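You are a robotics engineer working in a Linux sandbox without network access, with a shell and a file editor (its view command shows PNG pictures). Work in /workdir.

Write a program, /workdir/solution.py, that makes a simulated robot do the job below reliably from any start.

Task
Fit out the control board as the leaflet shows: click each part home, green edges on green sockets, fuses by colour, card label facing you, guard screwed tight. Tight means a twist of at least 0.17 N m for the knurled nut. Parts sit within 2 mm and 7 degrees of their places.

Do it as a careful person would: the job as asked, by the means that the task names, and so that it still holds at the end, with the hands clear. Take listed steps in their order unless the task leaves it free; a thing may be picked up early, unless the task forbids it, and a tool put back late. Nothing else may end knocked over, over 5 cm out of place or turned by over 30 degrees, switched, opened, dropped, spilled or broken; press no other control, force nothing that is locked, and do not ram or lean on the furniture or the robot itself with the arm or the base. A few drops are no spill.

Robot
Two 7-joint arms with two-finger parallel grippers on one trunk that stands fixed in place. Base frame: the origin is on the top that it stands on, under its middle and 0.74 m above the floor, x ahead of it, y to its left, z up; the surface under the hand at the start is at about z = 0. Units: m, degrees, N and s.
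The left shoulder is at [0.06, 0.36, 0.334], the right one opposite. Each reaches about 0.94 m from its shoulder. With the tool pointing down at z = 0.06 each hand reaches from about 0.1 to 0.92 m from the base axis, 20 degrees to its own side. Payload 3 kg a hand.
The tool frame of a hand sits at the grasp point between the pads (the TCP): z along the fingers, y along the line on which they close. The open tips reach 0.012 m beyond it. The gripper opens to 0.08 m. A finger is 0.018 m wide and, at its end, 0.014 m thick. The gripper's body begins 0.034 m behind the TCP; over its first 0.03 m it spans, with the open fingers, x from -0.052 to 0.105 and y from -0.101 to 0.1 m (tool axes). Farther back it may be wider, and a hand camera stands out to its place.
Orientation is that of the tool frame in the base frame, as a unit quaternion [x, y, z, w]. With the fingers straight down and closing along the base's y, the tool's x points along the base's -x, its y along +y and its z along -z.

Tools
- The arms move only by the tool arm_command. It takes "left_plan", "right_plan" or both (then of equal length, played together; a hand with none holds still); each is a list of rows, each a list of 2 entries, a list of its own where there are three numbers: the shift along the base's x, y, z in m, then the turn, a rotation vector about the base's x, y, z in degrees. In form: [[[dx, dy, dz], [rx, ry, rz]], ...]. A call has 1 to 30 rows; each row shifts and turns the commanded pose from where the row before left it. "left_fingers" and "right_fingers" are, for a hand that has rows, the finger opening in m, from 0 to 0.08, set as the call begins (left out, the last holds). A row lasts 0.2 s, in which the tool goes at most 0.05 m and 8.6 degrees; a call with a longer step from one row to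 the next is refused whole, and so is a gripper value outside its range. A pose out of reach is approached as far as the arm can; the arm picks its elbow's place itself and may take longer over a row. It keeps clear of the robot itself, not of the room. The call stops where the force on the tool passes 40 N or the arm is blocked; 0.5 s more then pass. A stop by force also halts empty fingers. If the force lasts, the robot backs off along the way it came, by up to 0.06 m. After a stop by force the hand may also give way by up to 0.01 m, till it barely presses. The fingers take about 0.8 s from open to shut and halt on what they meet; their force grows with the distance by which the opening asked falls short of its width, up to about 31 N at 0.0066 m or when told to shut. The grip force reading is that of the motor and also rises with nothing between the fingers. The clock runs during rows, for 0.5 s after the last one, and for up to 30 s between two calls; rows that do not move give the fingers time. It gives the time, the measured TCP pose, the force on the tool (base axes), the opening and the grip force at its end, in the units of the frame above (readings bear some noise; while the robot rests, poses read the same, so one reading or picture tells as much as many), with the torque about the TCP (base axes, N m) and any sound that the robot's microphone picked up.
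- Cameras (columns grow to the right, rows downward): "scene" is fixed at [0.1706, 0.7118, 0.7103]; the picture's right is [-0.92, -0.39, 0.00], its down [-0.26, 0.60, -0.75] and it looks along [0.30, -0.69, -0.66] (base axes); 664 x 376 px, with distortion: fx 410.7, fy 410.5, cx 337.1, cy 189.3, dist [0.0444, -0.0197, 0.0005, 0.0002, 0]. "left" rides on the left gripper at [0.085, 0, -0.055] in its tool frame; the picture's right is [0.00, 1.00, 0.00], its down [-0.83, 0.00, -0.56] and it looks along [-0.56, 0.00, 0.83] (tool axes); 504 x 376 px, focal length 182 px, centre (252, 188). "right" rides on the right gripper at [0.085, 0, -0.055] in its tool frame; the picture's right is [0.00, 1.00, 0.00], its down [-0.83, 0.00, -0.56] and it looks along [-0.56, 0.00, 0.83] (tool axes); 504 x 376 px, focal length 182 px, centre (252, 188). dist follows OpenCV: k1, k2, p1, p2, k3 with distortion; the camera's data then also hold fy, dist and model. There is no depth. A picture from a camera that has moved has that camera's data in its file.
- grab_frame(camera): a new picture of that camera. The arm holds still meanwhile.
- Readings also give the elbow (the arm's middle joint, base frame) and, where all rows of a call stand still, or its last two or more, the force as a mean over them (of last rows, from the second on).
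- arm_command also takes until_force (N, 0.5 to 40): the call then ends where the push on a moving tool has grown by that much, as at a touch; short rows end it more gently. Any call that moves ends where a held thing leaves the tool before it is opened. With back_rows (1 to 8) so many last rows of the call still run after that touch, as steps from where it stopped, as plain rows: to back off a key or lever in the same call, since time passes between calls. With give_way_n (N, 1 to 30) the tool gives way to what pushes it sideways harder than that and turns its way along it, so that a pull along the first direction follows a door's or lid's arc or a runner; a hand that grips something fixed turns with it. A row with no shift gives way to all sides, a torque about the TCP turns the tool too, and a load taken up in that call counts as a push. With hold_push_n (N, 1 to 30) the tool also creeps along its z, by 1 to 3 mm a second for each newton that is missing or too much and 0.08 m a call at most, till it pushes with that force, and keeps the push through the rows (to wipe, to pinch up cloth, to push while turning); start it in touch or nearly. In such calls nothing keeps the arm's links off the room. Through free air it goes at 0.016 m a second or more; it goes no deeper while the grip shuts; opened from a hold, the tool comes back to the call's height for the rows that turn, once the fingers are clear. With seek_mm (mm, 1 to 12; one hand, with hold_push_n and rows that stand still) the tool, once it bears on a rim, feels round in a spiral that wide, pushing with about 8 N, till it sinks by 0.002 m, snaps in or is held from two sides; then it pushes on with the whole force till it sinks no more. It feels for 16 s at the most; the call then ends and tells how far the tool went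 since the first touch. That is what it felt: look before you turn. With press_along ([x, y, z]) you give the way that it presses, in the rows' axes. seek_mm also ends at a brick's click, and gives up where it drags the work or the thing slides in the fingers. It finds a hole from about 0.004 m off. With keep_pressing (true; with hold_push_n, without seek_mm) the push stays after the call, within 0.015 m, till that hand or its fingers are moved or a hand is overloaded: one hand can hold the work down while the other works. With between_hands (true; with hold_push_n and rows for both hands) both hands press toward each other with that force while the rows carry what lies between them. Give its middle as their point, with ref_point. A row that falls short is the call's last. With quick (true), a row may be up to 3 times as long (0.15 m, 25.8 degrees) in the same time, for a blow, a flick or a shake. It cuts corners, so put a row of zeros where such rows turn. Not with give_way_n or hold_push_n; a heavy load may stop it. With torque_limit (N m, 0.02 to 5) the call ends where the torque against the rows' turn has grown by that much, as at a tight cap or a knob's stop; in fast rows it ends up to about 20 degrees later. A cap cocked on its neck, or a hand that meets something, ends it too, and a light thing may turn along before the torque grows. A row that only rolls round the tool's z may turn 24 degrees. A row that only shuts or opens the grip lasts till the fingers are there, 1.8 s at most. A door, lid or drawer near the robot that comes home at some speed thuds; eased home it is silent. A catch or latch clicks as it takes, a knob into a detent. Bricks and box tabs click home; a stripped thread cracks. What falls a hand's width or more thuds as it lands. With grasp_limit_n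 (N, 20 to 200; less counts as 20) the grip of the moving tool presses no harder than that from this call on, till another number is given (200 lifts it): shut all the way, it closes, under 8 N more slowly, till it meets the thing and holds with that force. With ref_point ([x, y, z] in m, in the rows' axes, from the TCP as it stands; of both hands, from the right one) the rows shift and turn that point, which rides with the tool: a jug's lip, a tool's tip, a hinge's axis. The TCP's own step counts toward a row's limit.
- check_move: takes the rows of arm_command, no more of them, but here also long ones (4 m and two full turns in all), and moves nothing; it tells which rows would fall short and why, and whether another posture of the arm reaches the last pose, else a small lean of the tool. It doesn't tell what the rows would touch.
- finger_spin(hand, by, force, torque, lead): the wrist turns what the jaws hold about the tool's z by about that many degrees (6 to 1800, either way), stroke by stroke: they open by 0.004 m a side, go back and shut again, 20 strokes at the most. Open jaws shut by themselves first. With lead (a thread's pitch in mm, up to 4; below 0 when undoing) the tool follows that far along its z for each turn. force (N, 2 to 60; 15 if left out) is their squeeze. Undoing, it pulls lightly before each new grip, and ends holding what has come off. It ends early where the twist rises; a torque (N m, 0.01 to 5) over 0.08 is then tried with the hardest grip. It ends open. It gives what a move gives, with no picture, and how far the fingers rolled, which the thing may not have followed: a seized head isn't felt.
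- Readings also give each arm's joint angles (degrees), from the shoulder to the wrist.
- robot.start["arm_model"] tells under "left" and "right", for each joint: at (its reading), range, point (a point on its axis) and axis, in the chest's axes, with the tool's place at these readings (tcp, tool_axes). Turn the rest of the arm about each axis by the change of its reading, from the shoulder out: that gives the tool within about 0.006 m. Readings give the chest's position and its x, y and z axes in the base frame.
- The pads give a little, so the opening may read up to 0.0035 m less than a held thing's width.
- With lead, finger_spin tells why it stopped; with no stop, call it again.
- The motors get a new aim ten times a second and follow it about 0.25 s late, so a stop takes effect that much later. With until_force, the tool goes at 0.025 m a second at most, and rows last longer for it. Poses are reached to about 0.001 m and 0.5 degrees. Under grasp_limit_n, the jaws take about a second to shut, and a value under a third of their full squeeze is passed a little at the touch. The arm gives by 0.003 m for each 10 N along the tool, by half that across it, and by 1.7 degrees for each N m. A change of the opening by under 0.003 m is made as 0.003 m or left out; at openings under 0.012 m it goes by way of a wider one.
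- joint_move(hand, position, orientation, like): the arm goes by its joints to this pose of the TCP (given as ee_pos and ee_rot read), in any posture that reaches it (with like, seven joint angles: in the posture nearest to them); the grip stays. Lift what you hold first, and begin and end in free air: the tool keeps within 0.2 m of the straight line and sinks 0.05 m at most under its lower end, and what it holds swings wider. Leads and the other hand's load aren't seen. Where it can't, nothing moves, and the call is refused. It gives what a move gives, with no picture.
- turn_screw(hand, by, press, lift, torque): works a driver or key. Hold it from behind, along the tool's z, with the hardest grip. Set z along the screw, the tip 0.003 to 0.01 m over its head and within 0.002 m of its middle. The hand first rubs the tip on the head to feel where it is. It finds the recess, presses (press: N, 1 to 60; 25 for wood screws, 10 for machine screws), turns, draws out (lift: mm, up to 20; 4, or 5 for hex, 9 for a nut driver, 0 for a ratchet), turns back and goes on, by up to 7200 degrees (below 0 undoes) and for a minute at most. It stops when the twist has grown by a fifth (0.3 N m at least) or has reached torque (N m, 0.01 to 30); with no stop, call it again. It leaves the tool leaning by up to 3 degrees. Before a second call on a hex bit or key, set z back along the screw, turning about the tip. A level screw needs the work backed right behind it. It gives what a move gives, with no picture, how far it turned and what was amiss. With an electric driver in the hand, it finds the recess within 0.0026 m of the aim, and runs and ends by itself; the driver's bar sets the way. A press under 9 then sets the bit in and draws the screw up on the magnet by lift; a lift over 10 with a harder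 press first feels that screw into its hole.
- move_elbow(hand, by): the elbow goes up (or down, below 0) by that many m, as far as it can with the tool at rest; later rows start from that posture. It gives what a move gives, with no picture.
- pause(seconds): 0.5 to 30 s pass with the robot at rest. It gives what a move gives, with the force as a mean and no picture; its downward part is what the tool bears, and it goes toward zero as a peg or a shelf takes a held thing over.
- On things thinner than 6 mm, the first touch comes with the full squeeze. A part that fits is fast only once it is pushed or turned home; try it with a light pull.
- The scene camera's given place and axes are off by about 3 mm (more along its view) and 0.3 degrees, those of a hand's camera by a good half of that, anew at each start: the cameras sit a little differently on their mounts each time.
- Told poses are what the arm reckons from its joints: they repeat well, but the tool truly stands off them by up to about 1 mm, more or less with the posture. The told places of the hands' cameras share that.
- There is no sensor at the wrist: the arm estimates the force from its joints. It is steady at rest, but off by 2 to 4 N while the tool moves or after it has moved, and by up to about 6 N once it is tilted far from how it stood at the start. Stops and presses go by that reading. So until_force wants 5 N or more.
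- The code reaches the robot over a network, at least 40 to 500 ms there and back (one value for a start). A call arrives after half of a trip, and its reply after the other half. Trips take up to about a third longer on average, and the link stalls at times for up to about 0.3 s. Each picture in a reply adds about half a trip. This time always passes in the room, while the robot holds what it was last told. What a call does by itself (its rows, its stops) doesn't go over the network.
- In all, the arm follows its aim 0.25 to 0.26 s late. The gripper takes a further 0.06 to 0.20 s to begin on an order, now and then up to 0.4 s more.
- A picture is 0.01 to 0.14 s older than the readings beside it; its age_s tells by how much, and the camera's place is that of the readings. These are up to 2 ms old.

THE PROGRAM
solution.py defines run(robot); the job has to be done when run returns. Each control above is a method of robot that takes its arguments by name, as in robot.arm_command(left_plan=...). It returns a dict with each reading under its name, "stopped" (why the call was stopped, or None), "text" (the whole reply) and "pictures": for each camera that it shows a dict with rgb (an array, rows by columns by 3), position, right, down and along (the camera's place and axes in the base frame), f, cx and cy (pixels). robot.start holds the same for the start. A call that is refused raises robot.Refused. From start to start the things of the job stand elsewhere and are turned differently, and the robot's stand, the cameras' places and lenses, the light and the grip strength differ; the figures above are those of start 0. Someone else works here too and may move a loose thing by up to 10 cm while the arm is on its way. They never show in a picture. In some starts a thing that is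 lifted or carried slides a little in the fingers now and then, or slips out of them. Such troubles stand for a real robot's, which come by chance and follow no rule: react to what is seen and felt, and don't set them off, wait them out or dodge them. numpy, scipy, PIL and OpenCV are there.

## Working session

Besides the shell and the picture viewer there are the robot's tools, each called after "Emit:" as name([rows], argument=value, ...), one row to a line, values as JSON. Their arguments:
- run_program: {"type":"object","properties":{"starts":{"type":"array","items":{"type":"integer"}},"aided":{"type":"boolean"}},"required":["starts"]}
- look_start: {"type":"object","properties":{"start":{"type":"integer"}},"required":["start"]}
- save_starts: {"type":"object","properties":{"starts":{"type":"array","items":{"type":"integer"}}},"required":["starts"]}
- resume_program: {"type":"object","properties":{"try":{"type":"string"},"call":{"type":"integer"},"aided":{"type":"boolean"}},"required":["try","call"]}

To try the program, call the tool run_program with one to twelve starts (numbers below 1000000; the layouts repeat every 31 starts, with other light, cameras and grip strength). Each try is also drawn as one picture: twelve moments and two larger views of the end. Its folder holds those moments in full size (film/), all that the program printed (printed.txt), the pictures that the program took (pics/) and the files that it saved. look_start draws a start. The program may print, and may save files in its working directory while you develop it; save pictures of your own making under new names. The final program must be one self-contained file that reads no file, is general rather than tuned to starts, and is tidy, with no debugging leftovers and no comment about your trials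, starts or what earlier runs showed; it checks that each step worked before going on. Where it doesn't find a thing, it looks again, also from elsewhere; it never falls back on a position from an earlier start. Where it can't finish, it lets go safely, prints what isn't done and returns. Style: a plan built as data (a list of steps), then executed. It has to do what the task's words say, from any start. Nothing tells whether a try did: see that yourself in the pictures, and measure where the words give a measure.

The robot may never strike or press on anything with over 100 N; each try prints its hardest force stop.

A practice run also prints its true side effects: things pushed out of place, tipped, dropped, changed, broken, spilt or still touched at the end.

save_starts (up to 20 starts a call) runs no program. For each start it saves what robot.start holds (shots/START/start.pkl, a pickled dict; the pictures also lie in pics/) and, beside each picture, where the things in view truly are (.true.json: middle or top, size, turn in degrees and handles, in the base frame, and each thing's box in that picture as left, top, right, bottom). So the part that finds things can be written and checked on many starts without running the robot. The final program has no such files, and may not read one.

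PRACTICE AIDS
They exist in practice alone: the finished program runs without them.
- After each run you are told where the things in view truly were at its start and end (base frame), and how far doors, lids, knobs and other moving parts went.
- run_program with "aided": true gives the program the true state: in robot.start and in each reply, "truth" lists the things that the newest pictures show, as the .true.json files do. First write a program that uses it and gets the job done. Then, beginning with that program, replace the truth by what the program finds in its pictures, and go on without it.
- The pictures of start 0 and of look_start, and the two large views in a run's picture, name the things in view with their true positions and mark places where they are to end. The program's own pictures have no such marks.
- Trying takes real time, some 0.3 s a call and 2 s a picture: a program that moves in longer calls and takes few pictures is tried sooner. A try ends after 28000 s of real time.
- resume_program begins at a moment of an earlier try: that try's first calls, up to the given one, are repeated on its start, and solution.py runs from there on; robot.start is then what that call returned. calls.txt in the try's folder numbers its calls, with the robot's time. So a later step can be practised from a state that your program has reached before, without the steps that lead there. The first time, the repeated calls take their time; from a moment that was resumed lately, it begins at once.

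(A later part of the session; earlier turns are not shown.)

View /workdir/tmp/v.png

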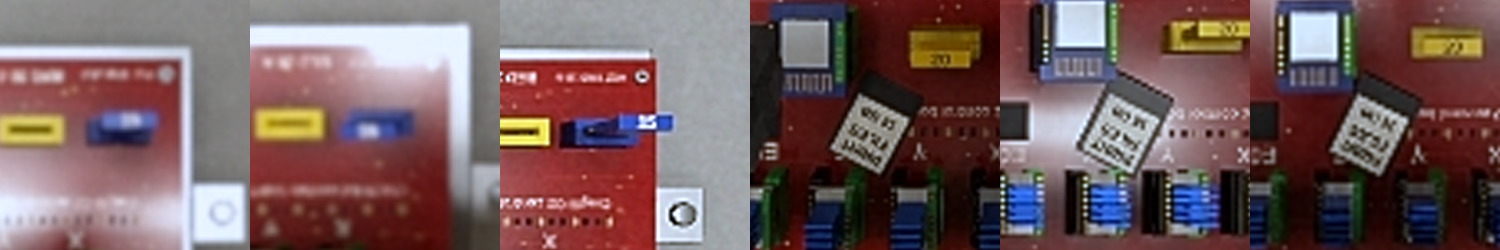

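```bash
cd /workdir && wc -l src/* && cat build.sh && cat src/g_arms.py
```

```text
    96 src/a_math.py
   253 src/b_render.py
    51 src/c_space.py
   238 src/d_models.py
   362 src/e_seeing.py
   212 src/f_table.py
   355 src/g_arms.py
   310 src/h_planning.py
   421 src/i_work.py
  2298 total
#!/bin/sh
# build.sh [extra files]: src + extras -> solution.py
cd /workdir; cat src/[a-z]_*.py "$@" > solution.py; (cd tmp && python -c "import runpy; runpy.run_path('../solution.py')['run']") && wc -l solution.py; python -m pyflakes solution.py 2>/dev/null | head


# ---------------------------------------------------------------- the arms' reach

SIDES = {'left': 1, 'right': -1}
OTHER = {'left': 'right', 'right': 'left'}
SENSES = {'left': np.array([-1, 1, -1, 1, -1, 1, -1.0]), 'right': np.ones(7)}
LIMITS = np.array([[-164, 164], [-99, 99], [-164, 164], [6, 171], [-164, 164], [-33, 179], [-209, 119.0]])
UPPER_ARM, FOREARM, WRIST = np.array([[0.0825, 0, 0.316], [-0.0825, 0, 0.384], [-0.088, 0, 0.207]])


def shoulder(hand):
    return np.array([0.06, 0.36 * SIDES[hand], 0.334])


def rest_pose(hand):
    return Pose((0.24, 0.71 * SIDES[hand], 0.33), Rz(60 * SIDES[hand]) @ DOWN)


def postures(hand, pose):
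    """The joint angles with which the arm reaches the pose, for every degree of the last joint."""
    q7 = np.arange(*LIMITS[6]) * SENSES[hand][6]
    R6 = pose.R @ Rz(-q7)
    reach = pose.p - R6 @ WRIST - shoulder(hand)
    a, b = norm(UPPER_ARM), norm(FOREARM)
    bend = ((reach ** 2).sum(1) - a * a - b * b) / (2 * a * b)
    q4 = np.degrees(np.arccos(bend.clip(-1, 1)) + np.arcsin(UPPER_ARM[0] / a) - np.arcsin(FOREARM[0] / b))
    in4, in6 = FOREARM + Ry(-q4) @ UPPER_ARM, np.einsum('nji,nj->ni', R6, reach)
    sine = -in6[:, 1] / in4[:, 0]
    real = (abs(bend) < 1) & (abs(sine) < 1)
    q4, q7, R6, in4, in6, roll = q4[real], q7[real], R6[real], in4[real], in6[real], np.degrees(np.arcsin(sine[real]))
    found = []
    for q5 in (roll, np.copysign(180, roll) - roll):
        q6 = np.degrees(np.arctan2(in4[:, 0] * np.cos(np.radians(q5)), in4[:, 2]) - np.arctan2(in6[:, 0], in6[:, 2]))
        q6 = (q6 + 107) % 360 - 107
        R3 = R6 @ Ry(-q6) @ Rz(-q5) @ Ry(-q4)
        for s in (1, -1):
            q1, q3 = np.degrees(np.arctan2(s * R3[:, [1, 2], [2, 1]], s * R3[:, [0, 2], [2, 0]] * [1, -1])).T
            found.append(np.stack([q1, s * np.degrees(np.arccos(R3[:, 2, 2].clip(-1, 1))), q3, q4, q5, q6, q7], 1))
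    found = np.vstack(found) * SENSES[hand]
    return found[((found > LIMITS[:, 0]) & (found < LIMITS[:, 1])).all(1)]


def strain(q):
    """How far postures are from an easy one, with the elbow up and every joint well inside its range."""
    spare = np.minimum(q - LIMITS[:, 0], LIMITS[:, 1] - q)
    cramped = np.maximum([15, 15, 15, 9, 30, 55, 25] - spare, 0) ** 2 @ [1, 1, 1, 5, 0.3, 0.15, 0.6]
    return cramped + q ** 2 @ [0.002, 0.002, 0.01, 0, 0.006, 0, 0]


def easiest(found, near=None):
    """The easiest of the postures, or the one that the arm slips into from near."""
    return found[np.argmin(strain(found) + (0 if near is None else 0.3 * ((found - near) ** 2).sum(1)))]


def easy_chain(hand, poses):
    """The postures in which the arm goes through a few poses that lie close together; None if it can't."""
    options = []
    for pose in poses:
        options.append(postures(hand, pose))
        if not len(options[-1]):
            return None
    hardest = max(map(easiest, options), key=strain)
    chain = np.array([easiest(found, hardest) for found in options])
    return chain if np.ptp(chain[:, 3:], axis=0).max() < 45 else None


def links(hand, q):
    """The elbow, the wrist, the flange and the tool's pose in a posture."""
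    q = q * SENSES[hand]
    R3 = Rz(q[0]) @ Ry(q[1]) @ Rz(q[2])
    R6 = R3 @ Ry(q[3]) @ Rz(q[4]) @ Ry(q[5])
    elbow = shoulder(hand) + R3 @ UPPER_ARM
    wrist = elbow + R3 @ Ry(q[3]) @ FOREARM
    return elbow, wrist, wrist + R6[:, 0] * WRIST[0], Pose(wrist + R6 @ WRIST, R6 @ Rz(q[6]))


def tool_at(hand, q):
    return links(hand, q)[3]


def arm_balls(hand, q):
    """Balls round the wrist and the forearm."""
    elbow, wrist, flange, _ = links(hand, q)
    return np.c_[np.vstack([flange, np.linspace(wrist, elbow, 6)]), np.full(7, 0.068)]


def arm_gaps(hand, chain, blocks):
    """How far the wrist and the forearm stay from the blocks, and from the other arm's shoulder, in each posture."""
    other = block(*shoulder(OTHER[hand])[:2] / MM, 0, 0, 290, 660, 168)
    return clearances(np.array([arm_balls(hand, q) for q in chain]), blocks + [other])


@functools.lru_cache(maxsize=None)
def hand_balls(millimetres):
    """The hand at that opening, with a margin that is slight round the fingers."""
    return balls_in(hand_blocks(millimetres * MM)) * [1, 1, 1, 1.2]


def line(start, goal, step=0.04, turn_step=8.0):
    """The poses after start on the straight way to goal, no more than a row apart."""
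    shift, turn = goal.p - start.p, turn_between(start.R, goal.R)
    count = int(np.ceil(max(norm(shift) / step, norm(turn) / turn_step, 1e-6)))
    return [Pose(start.p + s * shift, turn_by(s * turn) @ start.R) for s in np.arange(1, count + 1) / count]


def joint_line(first, last, step):
    """The postures after first on the joints' straight way to last, no more than a step apart."""
    count = int(abs(last - first).max() // step) + 1
    return first + np.arange(1, count + 1)[:, None] / count * (last - first)


def stretches(hand, first, last):
    """The postures after first on the joints' straight way to last, so close that the tool's way bulges but little."""
    middle = (first + last) / 2
    a, m, b = (tool_at(hand, q).p for q in (first, middle, last))
    if abs(last - first).max() < 75 and norm(m - (a + b) / 2) < 0.1 and m[2] > min(a[2], b[2]) - 0.02:
        return [last]
    return stretches(hand, first, middle) + stretches(hand, middle, last)


def stations(hand, first, last, count=80):
    """Postures to go by: both ends lifted and drawn clear in several ways, and others scattered between those."""
    lifted = []
    for q in (first, last):
        tool = tool_at(hand, q)
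        x, y, _ = tool.p - shoulder(hand)
        lifted.append([np.degrees(np.arctan2(y, x)) * SENSES[hand][0], -20, 0, 140, 0, 60, q[6]])
        shifts = [Z * rise for rise in (0.04, 0.09, 0.16, 0.26)] + [(X + Z / 2) * ahead for ahead in (0.05, 0.12, 0.2)]
        for pose in [tool.backed(0.07), *map(tool.shifted, shifts)]:
            if len(found := postures(hand, pose)):
                lifted.append(easiest(found, q))
    chance = np.random.default_rng(0)
    a, b = chance.choice(lifted, (2, count))
    scattered = a + chance.random(a.shape) * (b - a) + chance.normal(0, 10, a.shape)
    return np.vstack([lifted, scattered.clip(LIMITS[:, 0] + 8, LIMITS[:, 1] - 8)])


def shortest(hand, nodes, clear):
    """The postures on the shortest clear way from the first node to the second; none if there is no way."""
    points = np.array([tool_at(hand, q).p for q in nodes])
    lengths = abs(nodes[:, None] - nodes).max(2) + 300 * np.linalg.norm(points[:, None] - points, axis=2) + 30
    lengths[:, 2:] += 0.1 * strain(nodes[2:])
    queue, reached = [(0, 0, [0])], set()
    while queue:
        _, cost, way = heapq.heappop(queue)
        here = way[-1]
        if here in reached or (here and not all(clear(joint_line(*nodes[way[-2:]], step)).all() for step in (15, 2.5))):
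            continue
        if here == 1:
            return list(nodes[way[1:]])
        reached.add(here)
        for node, length in enumerate(lengths[here]):
            heapq.heappush(queue, (cost + length + lengths[node, 1] * (node != 1), cost + length, way + [node]))
    return []


def route(hand, first, last, balls, blocks):
    """The postures by which the hand, its load and the forearm get clear from first to last; none if they can't."""
    ends = [tool_at(hand, q) for q in (first, last)]
    room, arm_room = clearances(carried(balls, ends), blocks, 0.05), arm_gaps(hand, [first, last], blocks)
    if min(room[1], arm_room[1]) < -0.01:
        return []

    def clear(chain):
        poses = [tool_at(hand, q) for q in chain]
        off = np.array([[norm(pose.p - end.p) + 0.04 * norm(pose.R - end.R) for end in ends] for pose in poses])
        needed = np.minimum((room + 0.15 * off).min(1) - 0.003, margin)
        return (clearances(carried(balls, poses), blocks, 0.05) > needed) & (
            arm_gaps(hand, chain, blocks) > min(*arm_room, margin / 2, 0.011) - 0.005)

    between = stations(hand, first, last)
    for margin in (0.044, 0.022, 0.011, 0.006):
        if way := shortest(hand, np.vstack([first, last, between[clear(between)]]), clear):
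            return way
    return []


# ---------------------------------------------------------------- driving the arms

class Setback(Exception):
    """A step did not go as planned."""


class Lost(Setback):
    """A part is not where or how it was taken to be."""


class Unreachable(Setback):
    """An arm finds no way to a pose."""


def rows_through(start, poses):
    return [[(b.p - a.p).tolist(), turn_between(a.R, b.R).tolist()] for a, b in zip([start] + poses, poses)]


STILL = [[0.0, 0.0, 0.0], [0.0, 0.0, 0.0]]


class Arm:
    """One arm with its hand camera. load is what it holds, with its pose in the tool frame."""

    def __init__(self, robot, readings, hand):
        self.robot, self.readings, self.hand = robot, readings, hand
        self.load = self.grasp = self.restful = None
        self.clicked = False
        self.mount, self.white = np.zeros(3), np.full(3, 128.0)

    def read(self, name):
        return np.array(self.readings[f'{self.hand}_{name}'], float)

    @property
    def pose(self):
        return Pose(self.read('ee_pos'), Rotation.from_quat(self.read('ee_rot')).as_matrix())

    @property
    def opening(self):
        return float(self.read('opening'))

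    @property
    def joints(self):
        return self.read('joint angles')

    @property
    def held(self):
        """The load as it now stands in the base frame."""
        return Thing(self.load.kind, self.pose @ self.load.pose)

    @property
    def force(self):
        return self.read('contact_force')

    def is_at(self, pose, within=0.004):
        return norm(self.pose.p - pose.p) < within and norm(turn_between(self.pose.R, pose.R)) < 2.5

    def balls(self):
        balls = hand_balls(round(self.opening / MM))
        return np.vstack([balls, balls_in(self.load.blocks)]) if self.load else balls

    def blocks(self):
        """The hand, its load and the forearm as an obstacle."""
        hand = hand_blocks(self.opening) + (self.load.blocks if self.load else [])
        return placed(hand, self.pose) + [Block(Pose(ball[:3]), np.array([0, 0, 0.05]), 0.055)
                                          for ball in arm_balls(self.hand, self.joints)]

    def note(self, reply):
        """Takes in a move's reply and tells why it was stopped, if it was. Raises Lost if the load is gone."""
        self.readings.update(reply)
        self.clicked |= bool(re.search(r'^heard.*(snap|click)', reply['text'], re.MULTILINE))
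        if self.load and ('left the tool' in (reply['stopped'] or '') or self.opening < 0.5 * MM):
            name, self.load = self.load.kind.name, None
            raise Lost(f'the {name} slipped out of the {self.hand} hand')
        return reply['stopped']

    def play(self, rows, fingers=None, **options):
        if fingers is not None:
            options[self.hand + '_fingers'] = float(np.clip(fingers, 0, 0.08))
        for first in range(0, len(rows), 30):
            if stopped := self.note(self.robot.arm_command(**{self.hand + '_plan': rows[first:first + 30]}, **options)):
                return stopped
        return None

    def swing(self, posture):
        """Goes to the posture in stretches short enough to keep to the joints' straight way. Tells if it got there."""
        for q in stretches(self.hand, self.joints, posture):
            tool = tool_at(self.hand, q)
            try:
                stopped = self.note(self.robot.joint_move(
                    hand=self.hand, position=tool.p.tolist(), like=q.tolist(),
                    orientation=Rotation.from_matrix(tool.R).as_quat().tolist()))
            except self.robot.Refused:
                poses = [tool_at(self.hand, step) for step in joint_line(self.joints, q, 10)]
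                path = [pose for a, b in zip([self.pose] + poses, poses) for pose in line(a, b)]
                stopped = not self.can_follow(poses) or self.follow(path)
            if stopped or not self.is_at(tool, 0.01):
                return False
        return True

    def can_follow(self, poses):
        try:
            reply = self.robot.check_move(**{self.hand + '_plan': rows_through(self.pose, list(poses))})
        except self.robot.Refused:
            return False
        return not reply.get(f'{self.hand} hand would fall short')

    def follow(self, path, fingers=None, **options):
        return self.play(rows_through(self.pose, path), fingers, **options)

    def move_to(self, goal, step=0.02, **options):
        return self.follow(line(self.pose, goal, step), **options)

    def shift(self, vector, step=0.01, **options):
        """Shifts the commanded pose, which under load lies beyond the measured one."""
        return self.move_to(self.pose.shifted(vector), step, **options)

    def feel_to(self, goal):
        """Moves slowly toward the goal and tells whether it met something."""
        return bool(self.move_to(goal, 0.002, until_force=6))

    def ease_to(self, goal):
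        """Like feel_to, with a second try if it ends well short: the arm's own friction can feel like a touch."""
        met = self.feel_to(goal)
        return met if self.is_at(goal, 0.0025 if met else 0.0015) else self.feel_to(goal)

    def bear_down(self, force, **options):
        self.play([STILL] * 3, hold_push_n=force, press_along=[0, 0, -1], **options)

    def roll(self, degrees, sink=0.0, **options):
        """Turns the hand counterclockwise about the vertical through its TCP."""
        count = int(abs(degrees) // 23) + 1
        return self.play([[[0, 0, -sink / count], [0, 0, degrees / count]]] * count, **options)

    def rolled_from(self, tool):
        """How far the hand has turned clockwise from that pose."""
        return (heading(tool.R) - heading(self.pose.R) + 30) % 360 - 30

    def set_fingers(self, opening):
        self.play([STILL], opening)

    def open_to(self, opening):
        if abs(self.opening - opening) > 2 * MM:
            self.set_fingers(opening)

    def pinch(self, grasp):
        """Shuts the jaws and tells whether they hold something as wide as the grasp has it; if not, they open again."""
        self.set_fingers(0)
        if max(grasp.width - grasp.slack - 3.5 * MM, 0.5 * MM) < self.opening < grasp.width + 3 * MM:
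            return True
        self.set_fingers(grasp.opening)
        return False

    def hold(self, kind, grasp, restful):
        """Notes what the hand now holds and how, and an attitude in which that can be put down."""
        self.load, self.grasp, self.restful = Thing(kind, grasp.pose.inverse()), grasp, restful

    def inspect_load(self, view, context=NOTHING):
        """Finds out from the hand's own picture how the load now sits between the pads."""
        seen = refined_in_hand(view, Thing(self.load.kind, self.grasp.pose.inverse()), context)
        if seen.share > 0.1:
            self.load = seen

    def seen_from(self, view, load):
        """The load in the base frame, as a picture of the other hand's camera shows it."""
        guess, pads = Thing(load.kind, self.pose @ load.pose), pads_mesh(self.opening).placed(self.pose)
        return refined([view], guess, (2, 2, 2, 0.5), (2.0, 1.2, 0.8, 0.6), context=pads)

    def release(self, by):
        self.load = None
        self.set_fingers(max(self.grasp.width + by, 0.014))

    def picture(self):
        return self.robot.grab_frame(camera=self.hand)['pictures'][self.hand]

    def look(self):
        return hand_view(self.picture(), self.opening, self.mount, self.white)
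```

```bash
cd /workdir && cat src/h_planning.py
```

```text
# ---------------------------------------------------------------- choosing how to handle a part

HOVER = 0.06            # how far the hand stands back from a part to look at it
LIFT = 0.017            # the straight lift that frees a part from its slot
BITE = 1.4 * MM         # how far the pads have to reach over a part's core
AWKWARD = 450           # the effort above which a part had better be moved to another spot first
DOUBTFUL = 1400         # the effort above which a part that has escaped the fingers is given more room first
NEVER = float('inf')


@dataclass(eq=False)
class Way:
    """How a loose part gets into a hand that can put it in its place, or first to a handier spot."""
    cost: float
    thing: Thing
    hand: str
    grasp: Grasp
    meeting: Pose = None        # the part's pose when it is passed on
    second: Grasp = None        # how the other hand then takes it
    aside: Pose = None          # the part's pose when it is put down again
    drag: np.ndarray = None     # the shift by which the fingertips drag a part that they can't get round


def cheapest(ways, count):
    return sorted((way for way in ways if way.cost < NEVER), key=lambda way: way.cost)[:count]


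def approach(tool):
    """The poses at which a hand looks at a part, takes it and lifts it free."""
    return [tool.backed(HOVER), tool.backed(HOVER / 2), tool, tool.raised(LIFT), tool.backed(HOVER).raised(LIFT)]


def bite(thing, tool):
    """How far the pads reach over the thing's core."""
    core = tool.inverse() @ thing.pose @ thing.kind.core
    return np.minimum(9 * MM - abs(core[:, 0]), 12 * MM - core[:, 2]).max()


def missed(thing, tool):
    """How much of the thing's width lies beyond the pads, so that it may be squeezed out."""
    x, y, z = (tool.inverse() @ thing.pose @ thing.kind.edges).T
    between = y[(abs(x) < 9 * MM) & (z < 12.5 * MM)]
    return np.ptp(y) - (np.ptp(between) if len(between) else 0)


def astray(tool):
    """Where the tool may truly be when it is aimed at that pose."""
    return [tool.shifted(off * MM * axis) for off in (2, -2) for axis in (X, Y)]


def rough_grasps(thing):
    """Grasps with level jaws, from every side and leaning either way, good enough to move the thing to another spot."""
    corners, R = thing.pose @ thing.kind.corners, thing.pose.R
    level = R[:, np.argmin(abs(R[2]))]
    turns = [Rz(yaw + heading(level[:, None])) for yaw in ROUND]
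    widths = np.array([np.ptp(corners @ turn[:, 1]) for turn in turns])
    squared = np.min([np.roll(widths, by) for by in range(-3, 4)], axis=0)
    for i, tilt, short in itertools.product(range(len(turns)), (0, 15, 30, 45, 55, -20), (0, 4, -4, 8, -7)):
        turn, width = turns[i], widths[i]
        across = corners @ turn[:, 1]
        middle = thing.middle + turn @ (short * MM, across.min() + width / 2 - thing.middle @ turn[:, 1], 0)
        tool = Pose(middle, turn @ Ry(tilt) @ DOWN).backed(7 * MM)
        hand = carried(hand_balls(30), [tool])[0]
        tool = tool.raised(max(0, corners[:, 2].min() - (hand[:, 2] - hand[:, 3]).min()))
        if width < 0.06 and (depth := bite(thing, tool)) > BITE:
            on_pins = 900 * (turn[:, 1] @ R[:, 2]) ** 4 * (thing.kind in (DRIVER, MODULE, BLUE_FUSE, YELLOW_FUSE))
            x, _, z = tool.inverse() @ thing.middle / MM
            askew = (width - squared[i]) / MM * 15 * (1 + max(abs(x) - 5, z - 8, 0))
            cost = 3 * abs(tilt) + 12 * abs(short) + askew + 100 * max(3.5 - depth / MM, 0)
            yield Grasp(thing.pose.inverse() @ tool, width, cost + on_pins, width - 0.6 * widths.min(), 8 * MM)


@functools.lru_cache(maxsize=None)
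def can_pass(first, second):
    """Whether one hand can come up and take a part in the second grasp while the other holds it in the first."""
    coming = carried(hand_balls(round(second.opening / MM)), [second.pose.backed(d) for d in (0, 0.01, 0.03)])
    return clearances(coming, placed(hand_blocks(first.width + SPARE / 2), first.pose)).min() > -0.003


@functools.lru_cache(maxsize=None)
def meetings(hand, first, second):
    """The part's poses at which both arms are at ease passing it on, the easiest first."""
    a, b = first.pose.R[:, 2], second.pose.R[:, 2]
    across = unit(b - a) * SIDES[hand]
    ahead = unit(np.cross(across, 0.01 * second.pose.R[:, 0] - a - b))
    between = Pose(second.pose.p, np.array([ahead, across, np.cross(ahead, across)]).T).inverse()
    rolls = (0, -20, -40) if a @ b > -0.7 else (0, -90, 90, 180)
    found = []
    for x, y, z, yaw, roll in itertools.product((0.28, 0.36, 0.44), np.arange(-0.24, 0.25, 0.08), (0.13, 0.2),
                                                (-30, 0, 30), rolls):
        pose = Pose((x, y, z), Rz(yaw) @ Ry(roll)) @ between
        both = [postures(hand, pose @ first.pose), postures(OTHER[hand], pose @ second.pose)]
        if all(map(len, both)):
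            found.append((sum(strain(options).min() for options in both) + 500 * (z - 0.13), pose))
    return sorted(found, key=lambda item: item[0])


class Planner:
    """Chooses hands, grasps and meeting places from what is known of the table."""

    def __init__(self, table):
        self.table = table
        self.barred = []            # (hand, pose) that the arm turned out not to reach
        self.misses = 0             # how many tries in a row to take a part have failed
        self.known = {}

    def effort(self, hand, poses, opening, *without):
        """How awkward it is for the hand to go through the poses; NEVER if it can't."""
        if any(side == hand and norm(bar.p - pose.p) < 0.02 and norm(turn_between(bar.R, pose.R)) < 10
               for side, bar in self.barred for pose in poses):
            return NEVER
        blocks, balls = self.table.blocks(*without), carried(hand_balls(round(opening / MM)), poses)
        gap = clearances(balls, blocks).min()
        from_robot = clearances(balls, BASE_BLOCKS).min()
        if gap < 0 or from_robot < 0.01 or clearances(balls, TABLE_TOP).min() < -0.5 * MM:
            return NEVER
        chain = easy_chain(hand, poses)
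        arm_gap = -1 if chain is None else arm_gaps(hand, chain, blocks + TABLE_TOP).min()
        if arm_gap < -0.01:
            return NEVER
        behind = max(0.08 - links(hand, chain[0])[1][0], 0)
        tight = max(0.012 - gap, 0) + max(0.015 - arm_gap, 0) + 5 * max(0.026 - from_robot, 0)
        return strain(chain).max() + 1e4 * (tight + behind / 2)

    def eased(self, thing, grasp):
        """The grasp, a little higher or with the jaws less wide if the fingertips need that to clear other things."""
        tool = thing.pose @ grasp.pose
        if tool.R[2, 2] > -0.55 or abs(tool.R[2, 1]) > 0.45:
            return None
        rises = [tool.raised(rise) for rise in np.arange(0, grasp.leeway + 1e-6, 0.5 * MM)]
        rises = rises[:1] + [raised for raised in rises[1:] if bite(thing, raised) > BITE]
        blocks, found = self.table.blocks(thing) + TABLE_TOP, []
        for spare, doubt in ((5 * MM, 450), (8 * MM, 120), (SPARE, 0)):
            balls = np.vstack([hand_balls(round((grasp.width + more) / MM)) for more in (-grasp.slack, spare)])
            free = np.flatnonzero(clearances(carried(balls, rises), blocks) > 0)
            if not len(free):
                break
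            knocks = (clearances(carried(balls, astray(rises[free[0]])), blocks) <= 0).sum()
            cost = grasp.cost + 10 * free[0] + 200 * knocks + doubt
            found.append(replace(grasp, pose=thing.pose.inverse() @ rises[free[0]], cost=cost, spare=spare))
        return min(found, key=lambda grasp: grasp.cost, default=None)

    def taking(self, hand, thing, grasp):
        return grasp.cost + self.effort(hand, approach(thing.pose @ grasp.pose), grasp.opening, thing)

    def working(self, hand, tool, opening, step):
        """The effort at the step's place. A part of its kind that has fallen there will be in the hand by then."""
        return self.effort(hand, [tool.raised(step.rim + 0.02), tool], opening, *self.table.loose_ones(step.kind))

    def seating(self, hand, grip, width, step):
        """(effort, seat): the best turn with which the part fits its place, when it is at grip in the hand."""
        if step.kind is NUT:
            effort, start, _ = self.stroke(hand, step)
            return effort, step.seat @ Pose(R=Rz(heading(self.table.board.pose.R.T @ start @ grip.R)))
        found = []
        for yaw in step.kind.yaws:
            seat = step.seat @ Pose(R=Rz(yaw))
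            home = self.table.board.pose @ seat @ grip.inverse()
            key = (hand, step.name, *np.round(home.R.ravel() * 20))
                self.known[key] = self.working(hand, home.raised(0.003), width + SPARE / 2, step)
            found.append((self.known[key], seat))
        return min(found, key=lambda item: item[0])

    def fitting(self, hand, grasp, step):
        return self.seating(hand, grasp.pose.inverse(), grasp.width, step)[0]

    def stroke(self, hand, step):
        """(effort, the tool's axes at the start, degrees) of the best clockwise stroke that the hand can make on a nut."""
        if (hand, step.name) not in self.known:
            grasp = NUT.fitting[0]
            tools = [(self.table.board.pose @ step.seat @ grasp.pose).turned(Rz(-yaw)) for yaw in ROUND]
            efforts = [self.working(hand, tool, grasp.opening, step) for tool in tools]
            rolls = [easiest(postures(hand, tool))[6] if effort < NEVER else 0 for tool, effort in zip(tools, efforts)]
            found = []
            for first, count in itertools.product(range(len(ROUND)), (4, 8, 12, 16)):
                passed = np.arange(first, first + count + 1) % len(ROUND)
                wraps = abs(np.diff(np.take(rolls, passed))).max() > 60
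                effort = NEVER if wraps else np.take(efforts, passed).max() + 2400 / count - 150
                found.append((effort, tools[first].R, count * ROUND[1]))
            self.known[hand, step.name] = min(found, key=lambda item: item[0])
        return self.known[hand, step.name]

    def meeting(self, hand, first, second):
        """(effort, the part's pose) of the best place to pass it on; over the bare table if that is as easy."""
        key = (hand, first, second)
            best = (NEVER, None)
            for least, pose in meetings(hand, first, second):
                if least > best[0]:
                    break
                over_board = (abs(self.table.board.pose.inverse() @ pose.p - (-0.03, 0, 0))[:2] < (0.11, 0.15)).all()
                effort = 120 * over_board + 500 * (pose.p[2] - 0.13) + sum(
                    self.effort(side, [(pose @ g.pose).backed(HOVER), pose @ g.pose], g.opening)
                    for side, g in ((hand, first), (OTHER[hand], second)))
                best = min(best, (effort, pose), key=lambda item: item[0])
            self.known[key] = best

    def direct_ways(self, thing, step):
        """The ways in which one hand takes the thing and seats it, or passes it to the other hand for that."""
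        kind = thing.kind
        for grasp in kind.fitting + kind.passing:
            eased = self.eased(thing, grasp)
            for hand in SIDES if eased else ():
                cost = self.taking(hand, thing, eased)
                if cost < NEVER and grasp in kind.fitting:
                    yield Way(cost + self.fitting(hand, grasp, step), thing, hand, eased)
                for second in kind.fitting if cost < NEVER and grasp in kind.passing else ():
                    if can_pass(grasp, second) and (onward := self.fitting(OTHER[hand], second, step)) < NEVER:
                        effort, pose = self.meeting(hand, grasp, second)
                        yield Way(cost + second.cost + 0.5 * effort + onward, thing, hand, eased, pose, second)

    def way_on_stud(self, nut, step):
        hand, grasp = min(SIDES, key=lambda hand: self.stroke(hand, step)[0]), NUT.fitting[0]
        tool = Pose(nut.pose @ grasp.pose.p, self.stroke(hand, step)[1])
        return Way(0, nut, hand, replace(grasp, pose=nut.pose.inverse() @ tool))

    def free_poses(self, thing, count):
        """Poses on the bare table in which the thing lies the same way up as it does now, with room round it."""
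        poses = [thing.kind.lying(Rz(yaw) @ thing.pose.R, spot)
                 for spot in self.table.free_spots(thing.middle, count) for yaw in range(0, 360, 30)]
        gaps = clearances(carried(balls_in(thing.kind.blocks), poses), self.table.blocks(thing))
        return [pose for pose, gap in zip(poses, gaps) if gap >= min(gaps.max(), 0.012)]

    def putting(self, hand, pose, grasp):
        return self.effort(hand, approach((pose @ grasp.pose).raised(0.004)), grasp.opening)

    def spare_pose(self, arm):
        """Where the arm best puts down a load that it can't seat."""
        grasp = Grasp(arm.load.pose.inverse(), arm.grasp.width)
        poses = self.free_poses(Thing(arm.load.kind, Pose(arm.pose.p, arm.restful)), 8)
        return min(poses, key=lambda pose: self.putting(arm.hand, pose, grasp) + 300 * norm(pose.p - (0.34, 0, 0)))

    def rough_takes(self, thing, hand, count=4):
        """The easiest ways in which the hand gets hold of the thing at all."""
        found = []
        for grasp in sorted(rough_grasps(thing), key=lambda grasp: grasp.cost):
            if len(found) == count and grasp.cost > found[-1].cost:
                break
            if eased := self.eased(thing, grasp):
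                risk = 120 * max(max(missed(thing, tool) for tool in astray(thing.pose @ eased.pose)) / MM - 1.5, 0)
                found = cheapest(found + [Way(self.taking(hand, thing, eased) + risk, thing, hand, eased)], count)
        return found

    def moves(self, thing):
        """The ways in which a hand moves the thing to a free spot."""
        first = [way for hand in SIDES for way in self.rough_takes(thing, hand)]
        return [replace(way, cost=way.cost + self.putting(way.hand, pose, way.grasp), aside=pose)
                for pose in self.free_poses(thing, 8) for way in first]

    def detours(self, thing, step):
        """The ways in which a hand moves the thing to a spot from which there is a direct way."""
        onward = {}
        for way in cheapest(self.moves(thing), 150):
            key = tuple(way.aside.p) if thing.kind is NUT else way.aside
            if key not in onward:
                moved = Thing(thing.kind, thing.kind.settled(way.aside))
                onward[key] = min((direct.cost for direct in self.direct_ways(moved, step)), default=NEVER)
            yield replace(way, cost=way.cost + onward[key] + 150)

    def roomier(self, thing, count):
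        """The shifts by which the thing can slide to where least stands round it."""
        blocks, middle = self.table.blocks(thing), thing.middle
        body = middle + 0.8 * (thing.pose @ thing.kind.edges[::3] - middle) + Z * MM
        rings = np.array([[x, y, thing.level + 3 * MM] for wide in (0.04, 0.06, 0.09) for x, y in circle(*middle[:2], wide)])
        shifts = [Rz(yaw) @ X * length for length in (0.015, 0.025, 0.04) for yaw in ROUND]
        free = [shift for shift in shifts if all(gaps_to(body + shift * part / 6, blocks).all() for part in range(1, 7))]
        return sorted(free, key=lambda shift: (gaps_to(rings + shift, blocks) == 0).sum())[:count]

    def drags(self, thing):
        """The ways in which shut fingers bear on top of the thing and drag it out of a tight spot."""
        shifts = self.roomier(thing, 4)
        for yaw, tilt in itertools.product(ROUND[::2], (0, 25, 50)):
            tools = [Pose(thing.middle + Z * rise * MM, Rz(yaw) @ Ry(tilt) @ DOWN).backed(0.012) for rise in range(30)]
            tool = tools[np.argmax(clearances(carried(hand_balls(0), tools), thing.blocks) > 0)]
            for hand, (rank, shift) in itertools.product(SIDES, enumerate(shifts)):
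                effort = self.effort(hand, [tool.raised(LIFT), tool, *line(tool, tool.shifted(shift), 0.015)], 0, thing)
                yield Way(effort + 5 * tilt + 30 * rank, thing, hand, Grasp(thing.pose.inverse() @ tool, 0), drag=shift)

    def ways(self, things, step):
        """The easiest way to get one of the things to its place, or else to make room round it."""
        ways = cheapest([way for thing in things for way in self.direct_ways(thing, step)], 1)
        if not ways or (ways[0].cost > AWKWARD and step.kind is not CARD):
            for thing in [way.thing for way in ways] or things:
                ways += cheapest(self.detours(thing, step), 1)
        ways = cheapest(ways, 1)
        if ways and self.misses < (1 if ways[0].cost > DOUBTFUL else 3):
            return ways
        neighbours = [other for other in self.table.loose if other.kind is not CARD and other not in things
                      and any(self.table.gap(thing.middle, other) < 0.03 for thing in things)]
        return (cheapest([way for other in neighbours for way in self.moves(other)], 1)
                or cheapest([way for thing in things for way in self.drags(thing)], 1) or ways)

    def best_way(self, step):
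        """How to go about the step, with a part that lies on the board before any other; None if there is no way."""
        things = self.table.loose_ones(step.kind)
        on_board = [thing for thing in things if self.table.gap(thing.middle, self.table.board) == 0]
        in_the_way = [thing for thing in on_board if norm(thing.middle - self.table.board.pose @ step.seat.p) < 0.03]
        for thing in in_the_way:
            if step.kind is NUT and self.table.is_at_place(thing, step):
                return self.way_on_stud(thing, step)
        ways = self.ways(in_the_way, step) if in_the_way else self.ways(on_board, step) or self.ways(things, step)
        return next(iter(ways), None)

    def bar(self, hand, pose):
        self.barred.append((hand, pose))
        self.known.clear()
```

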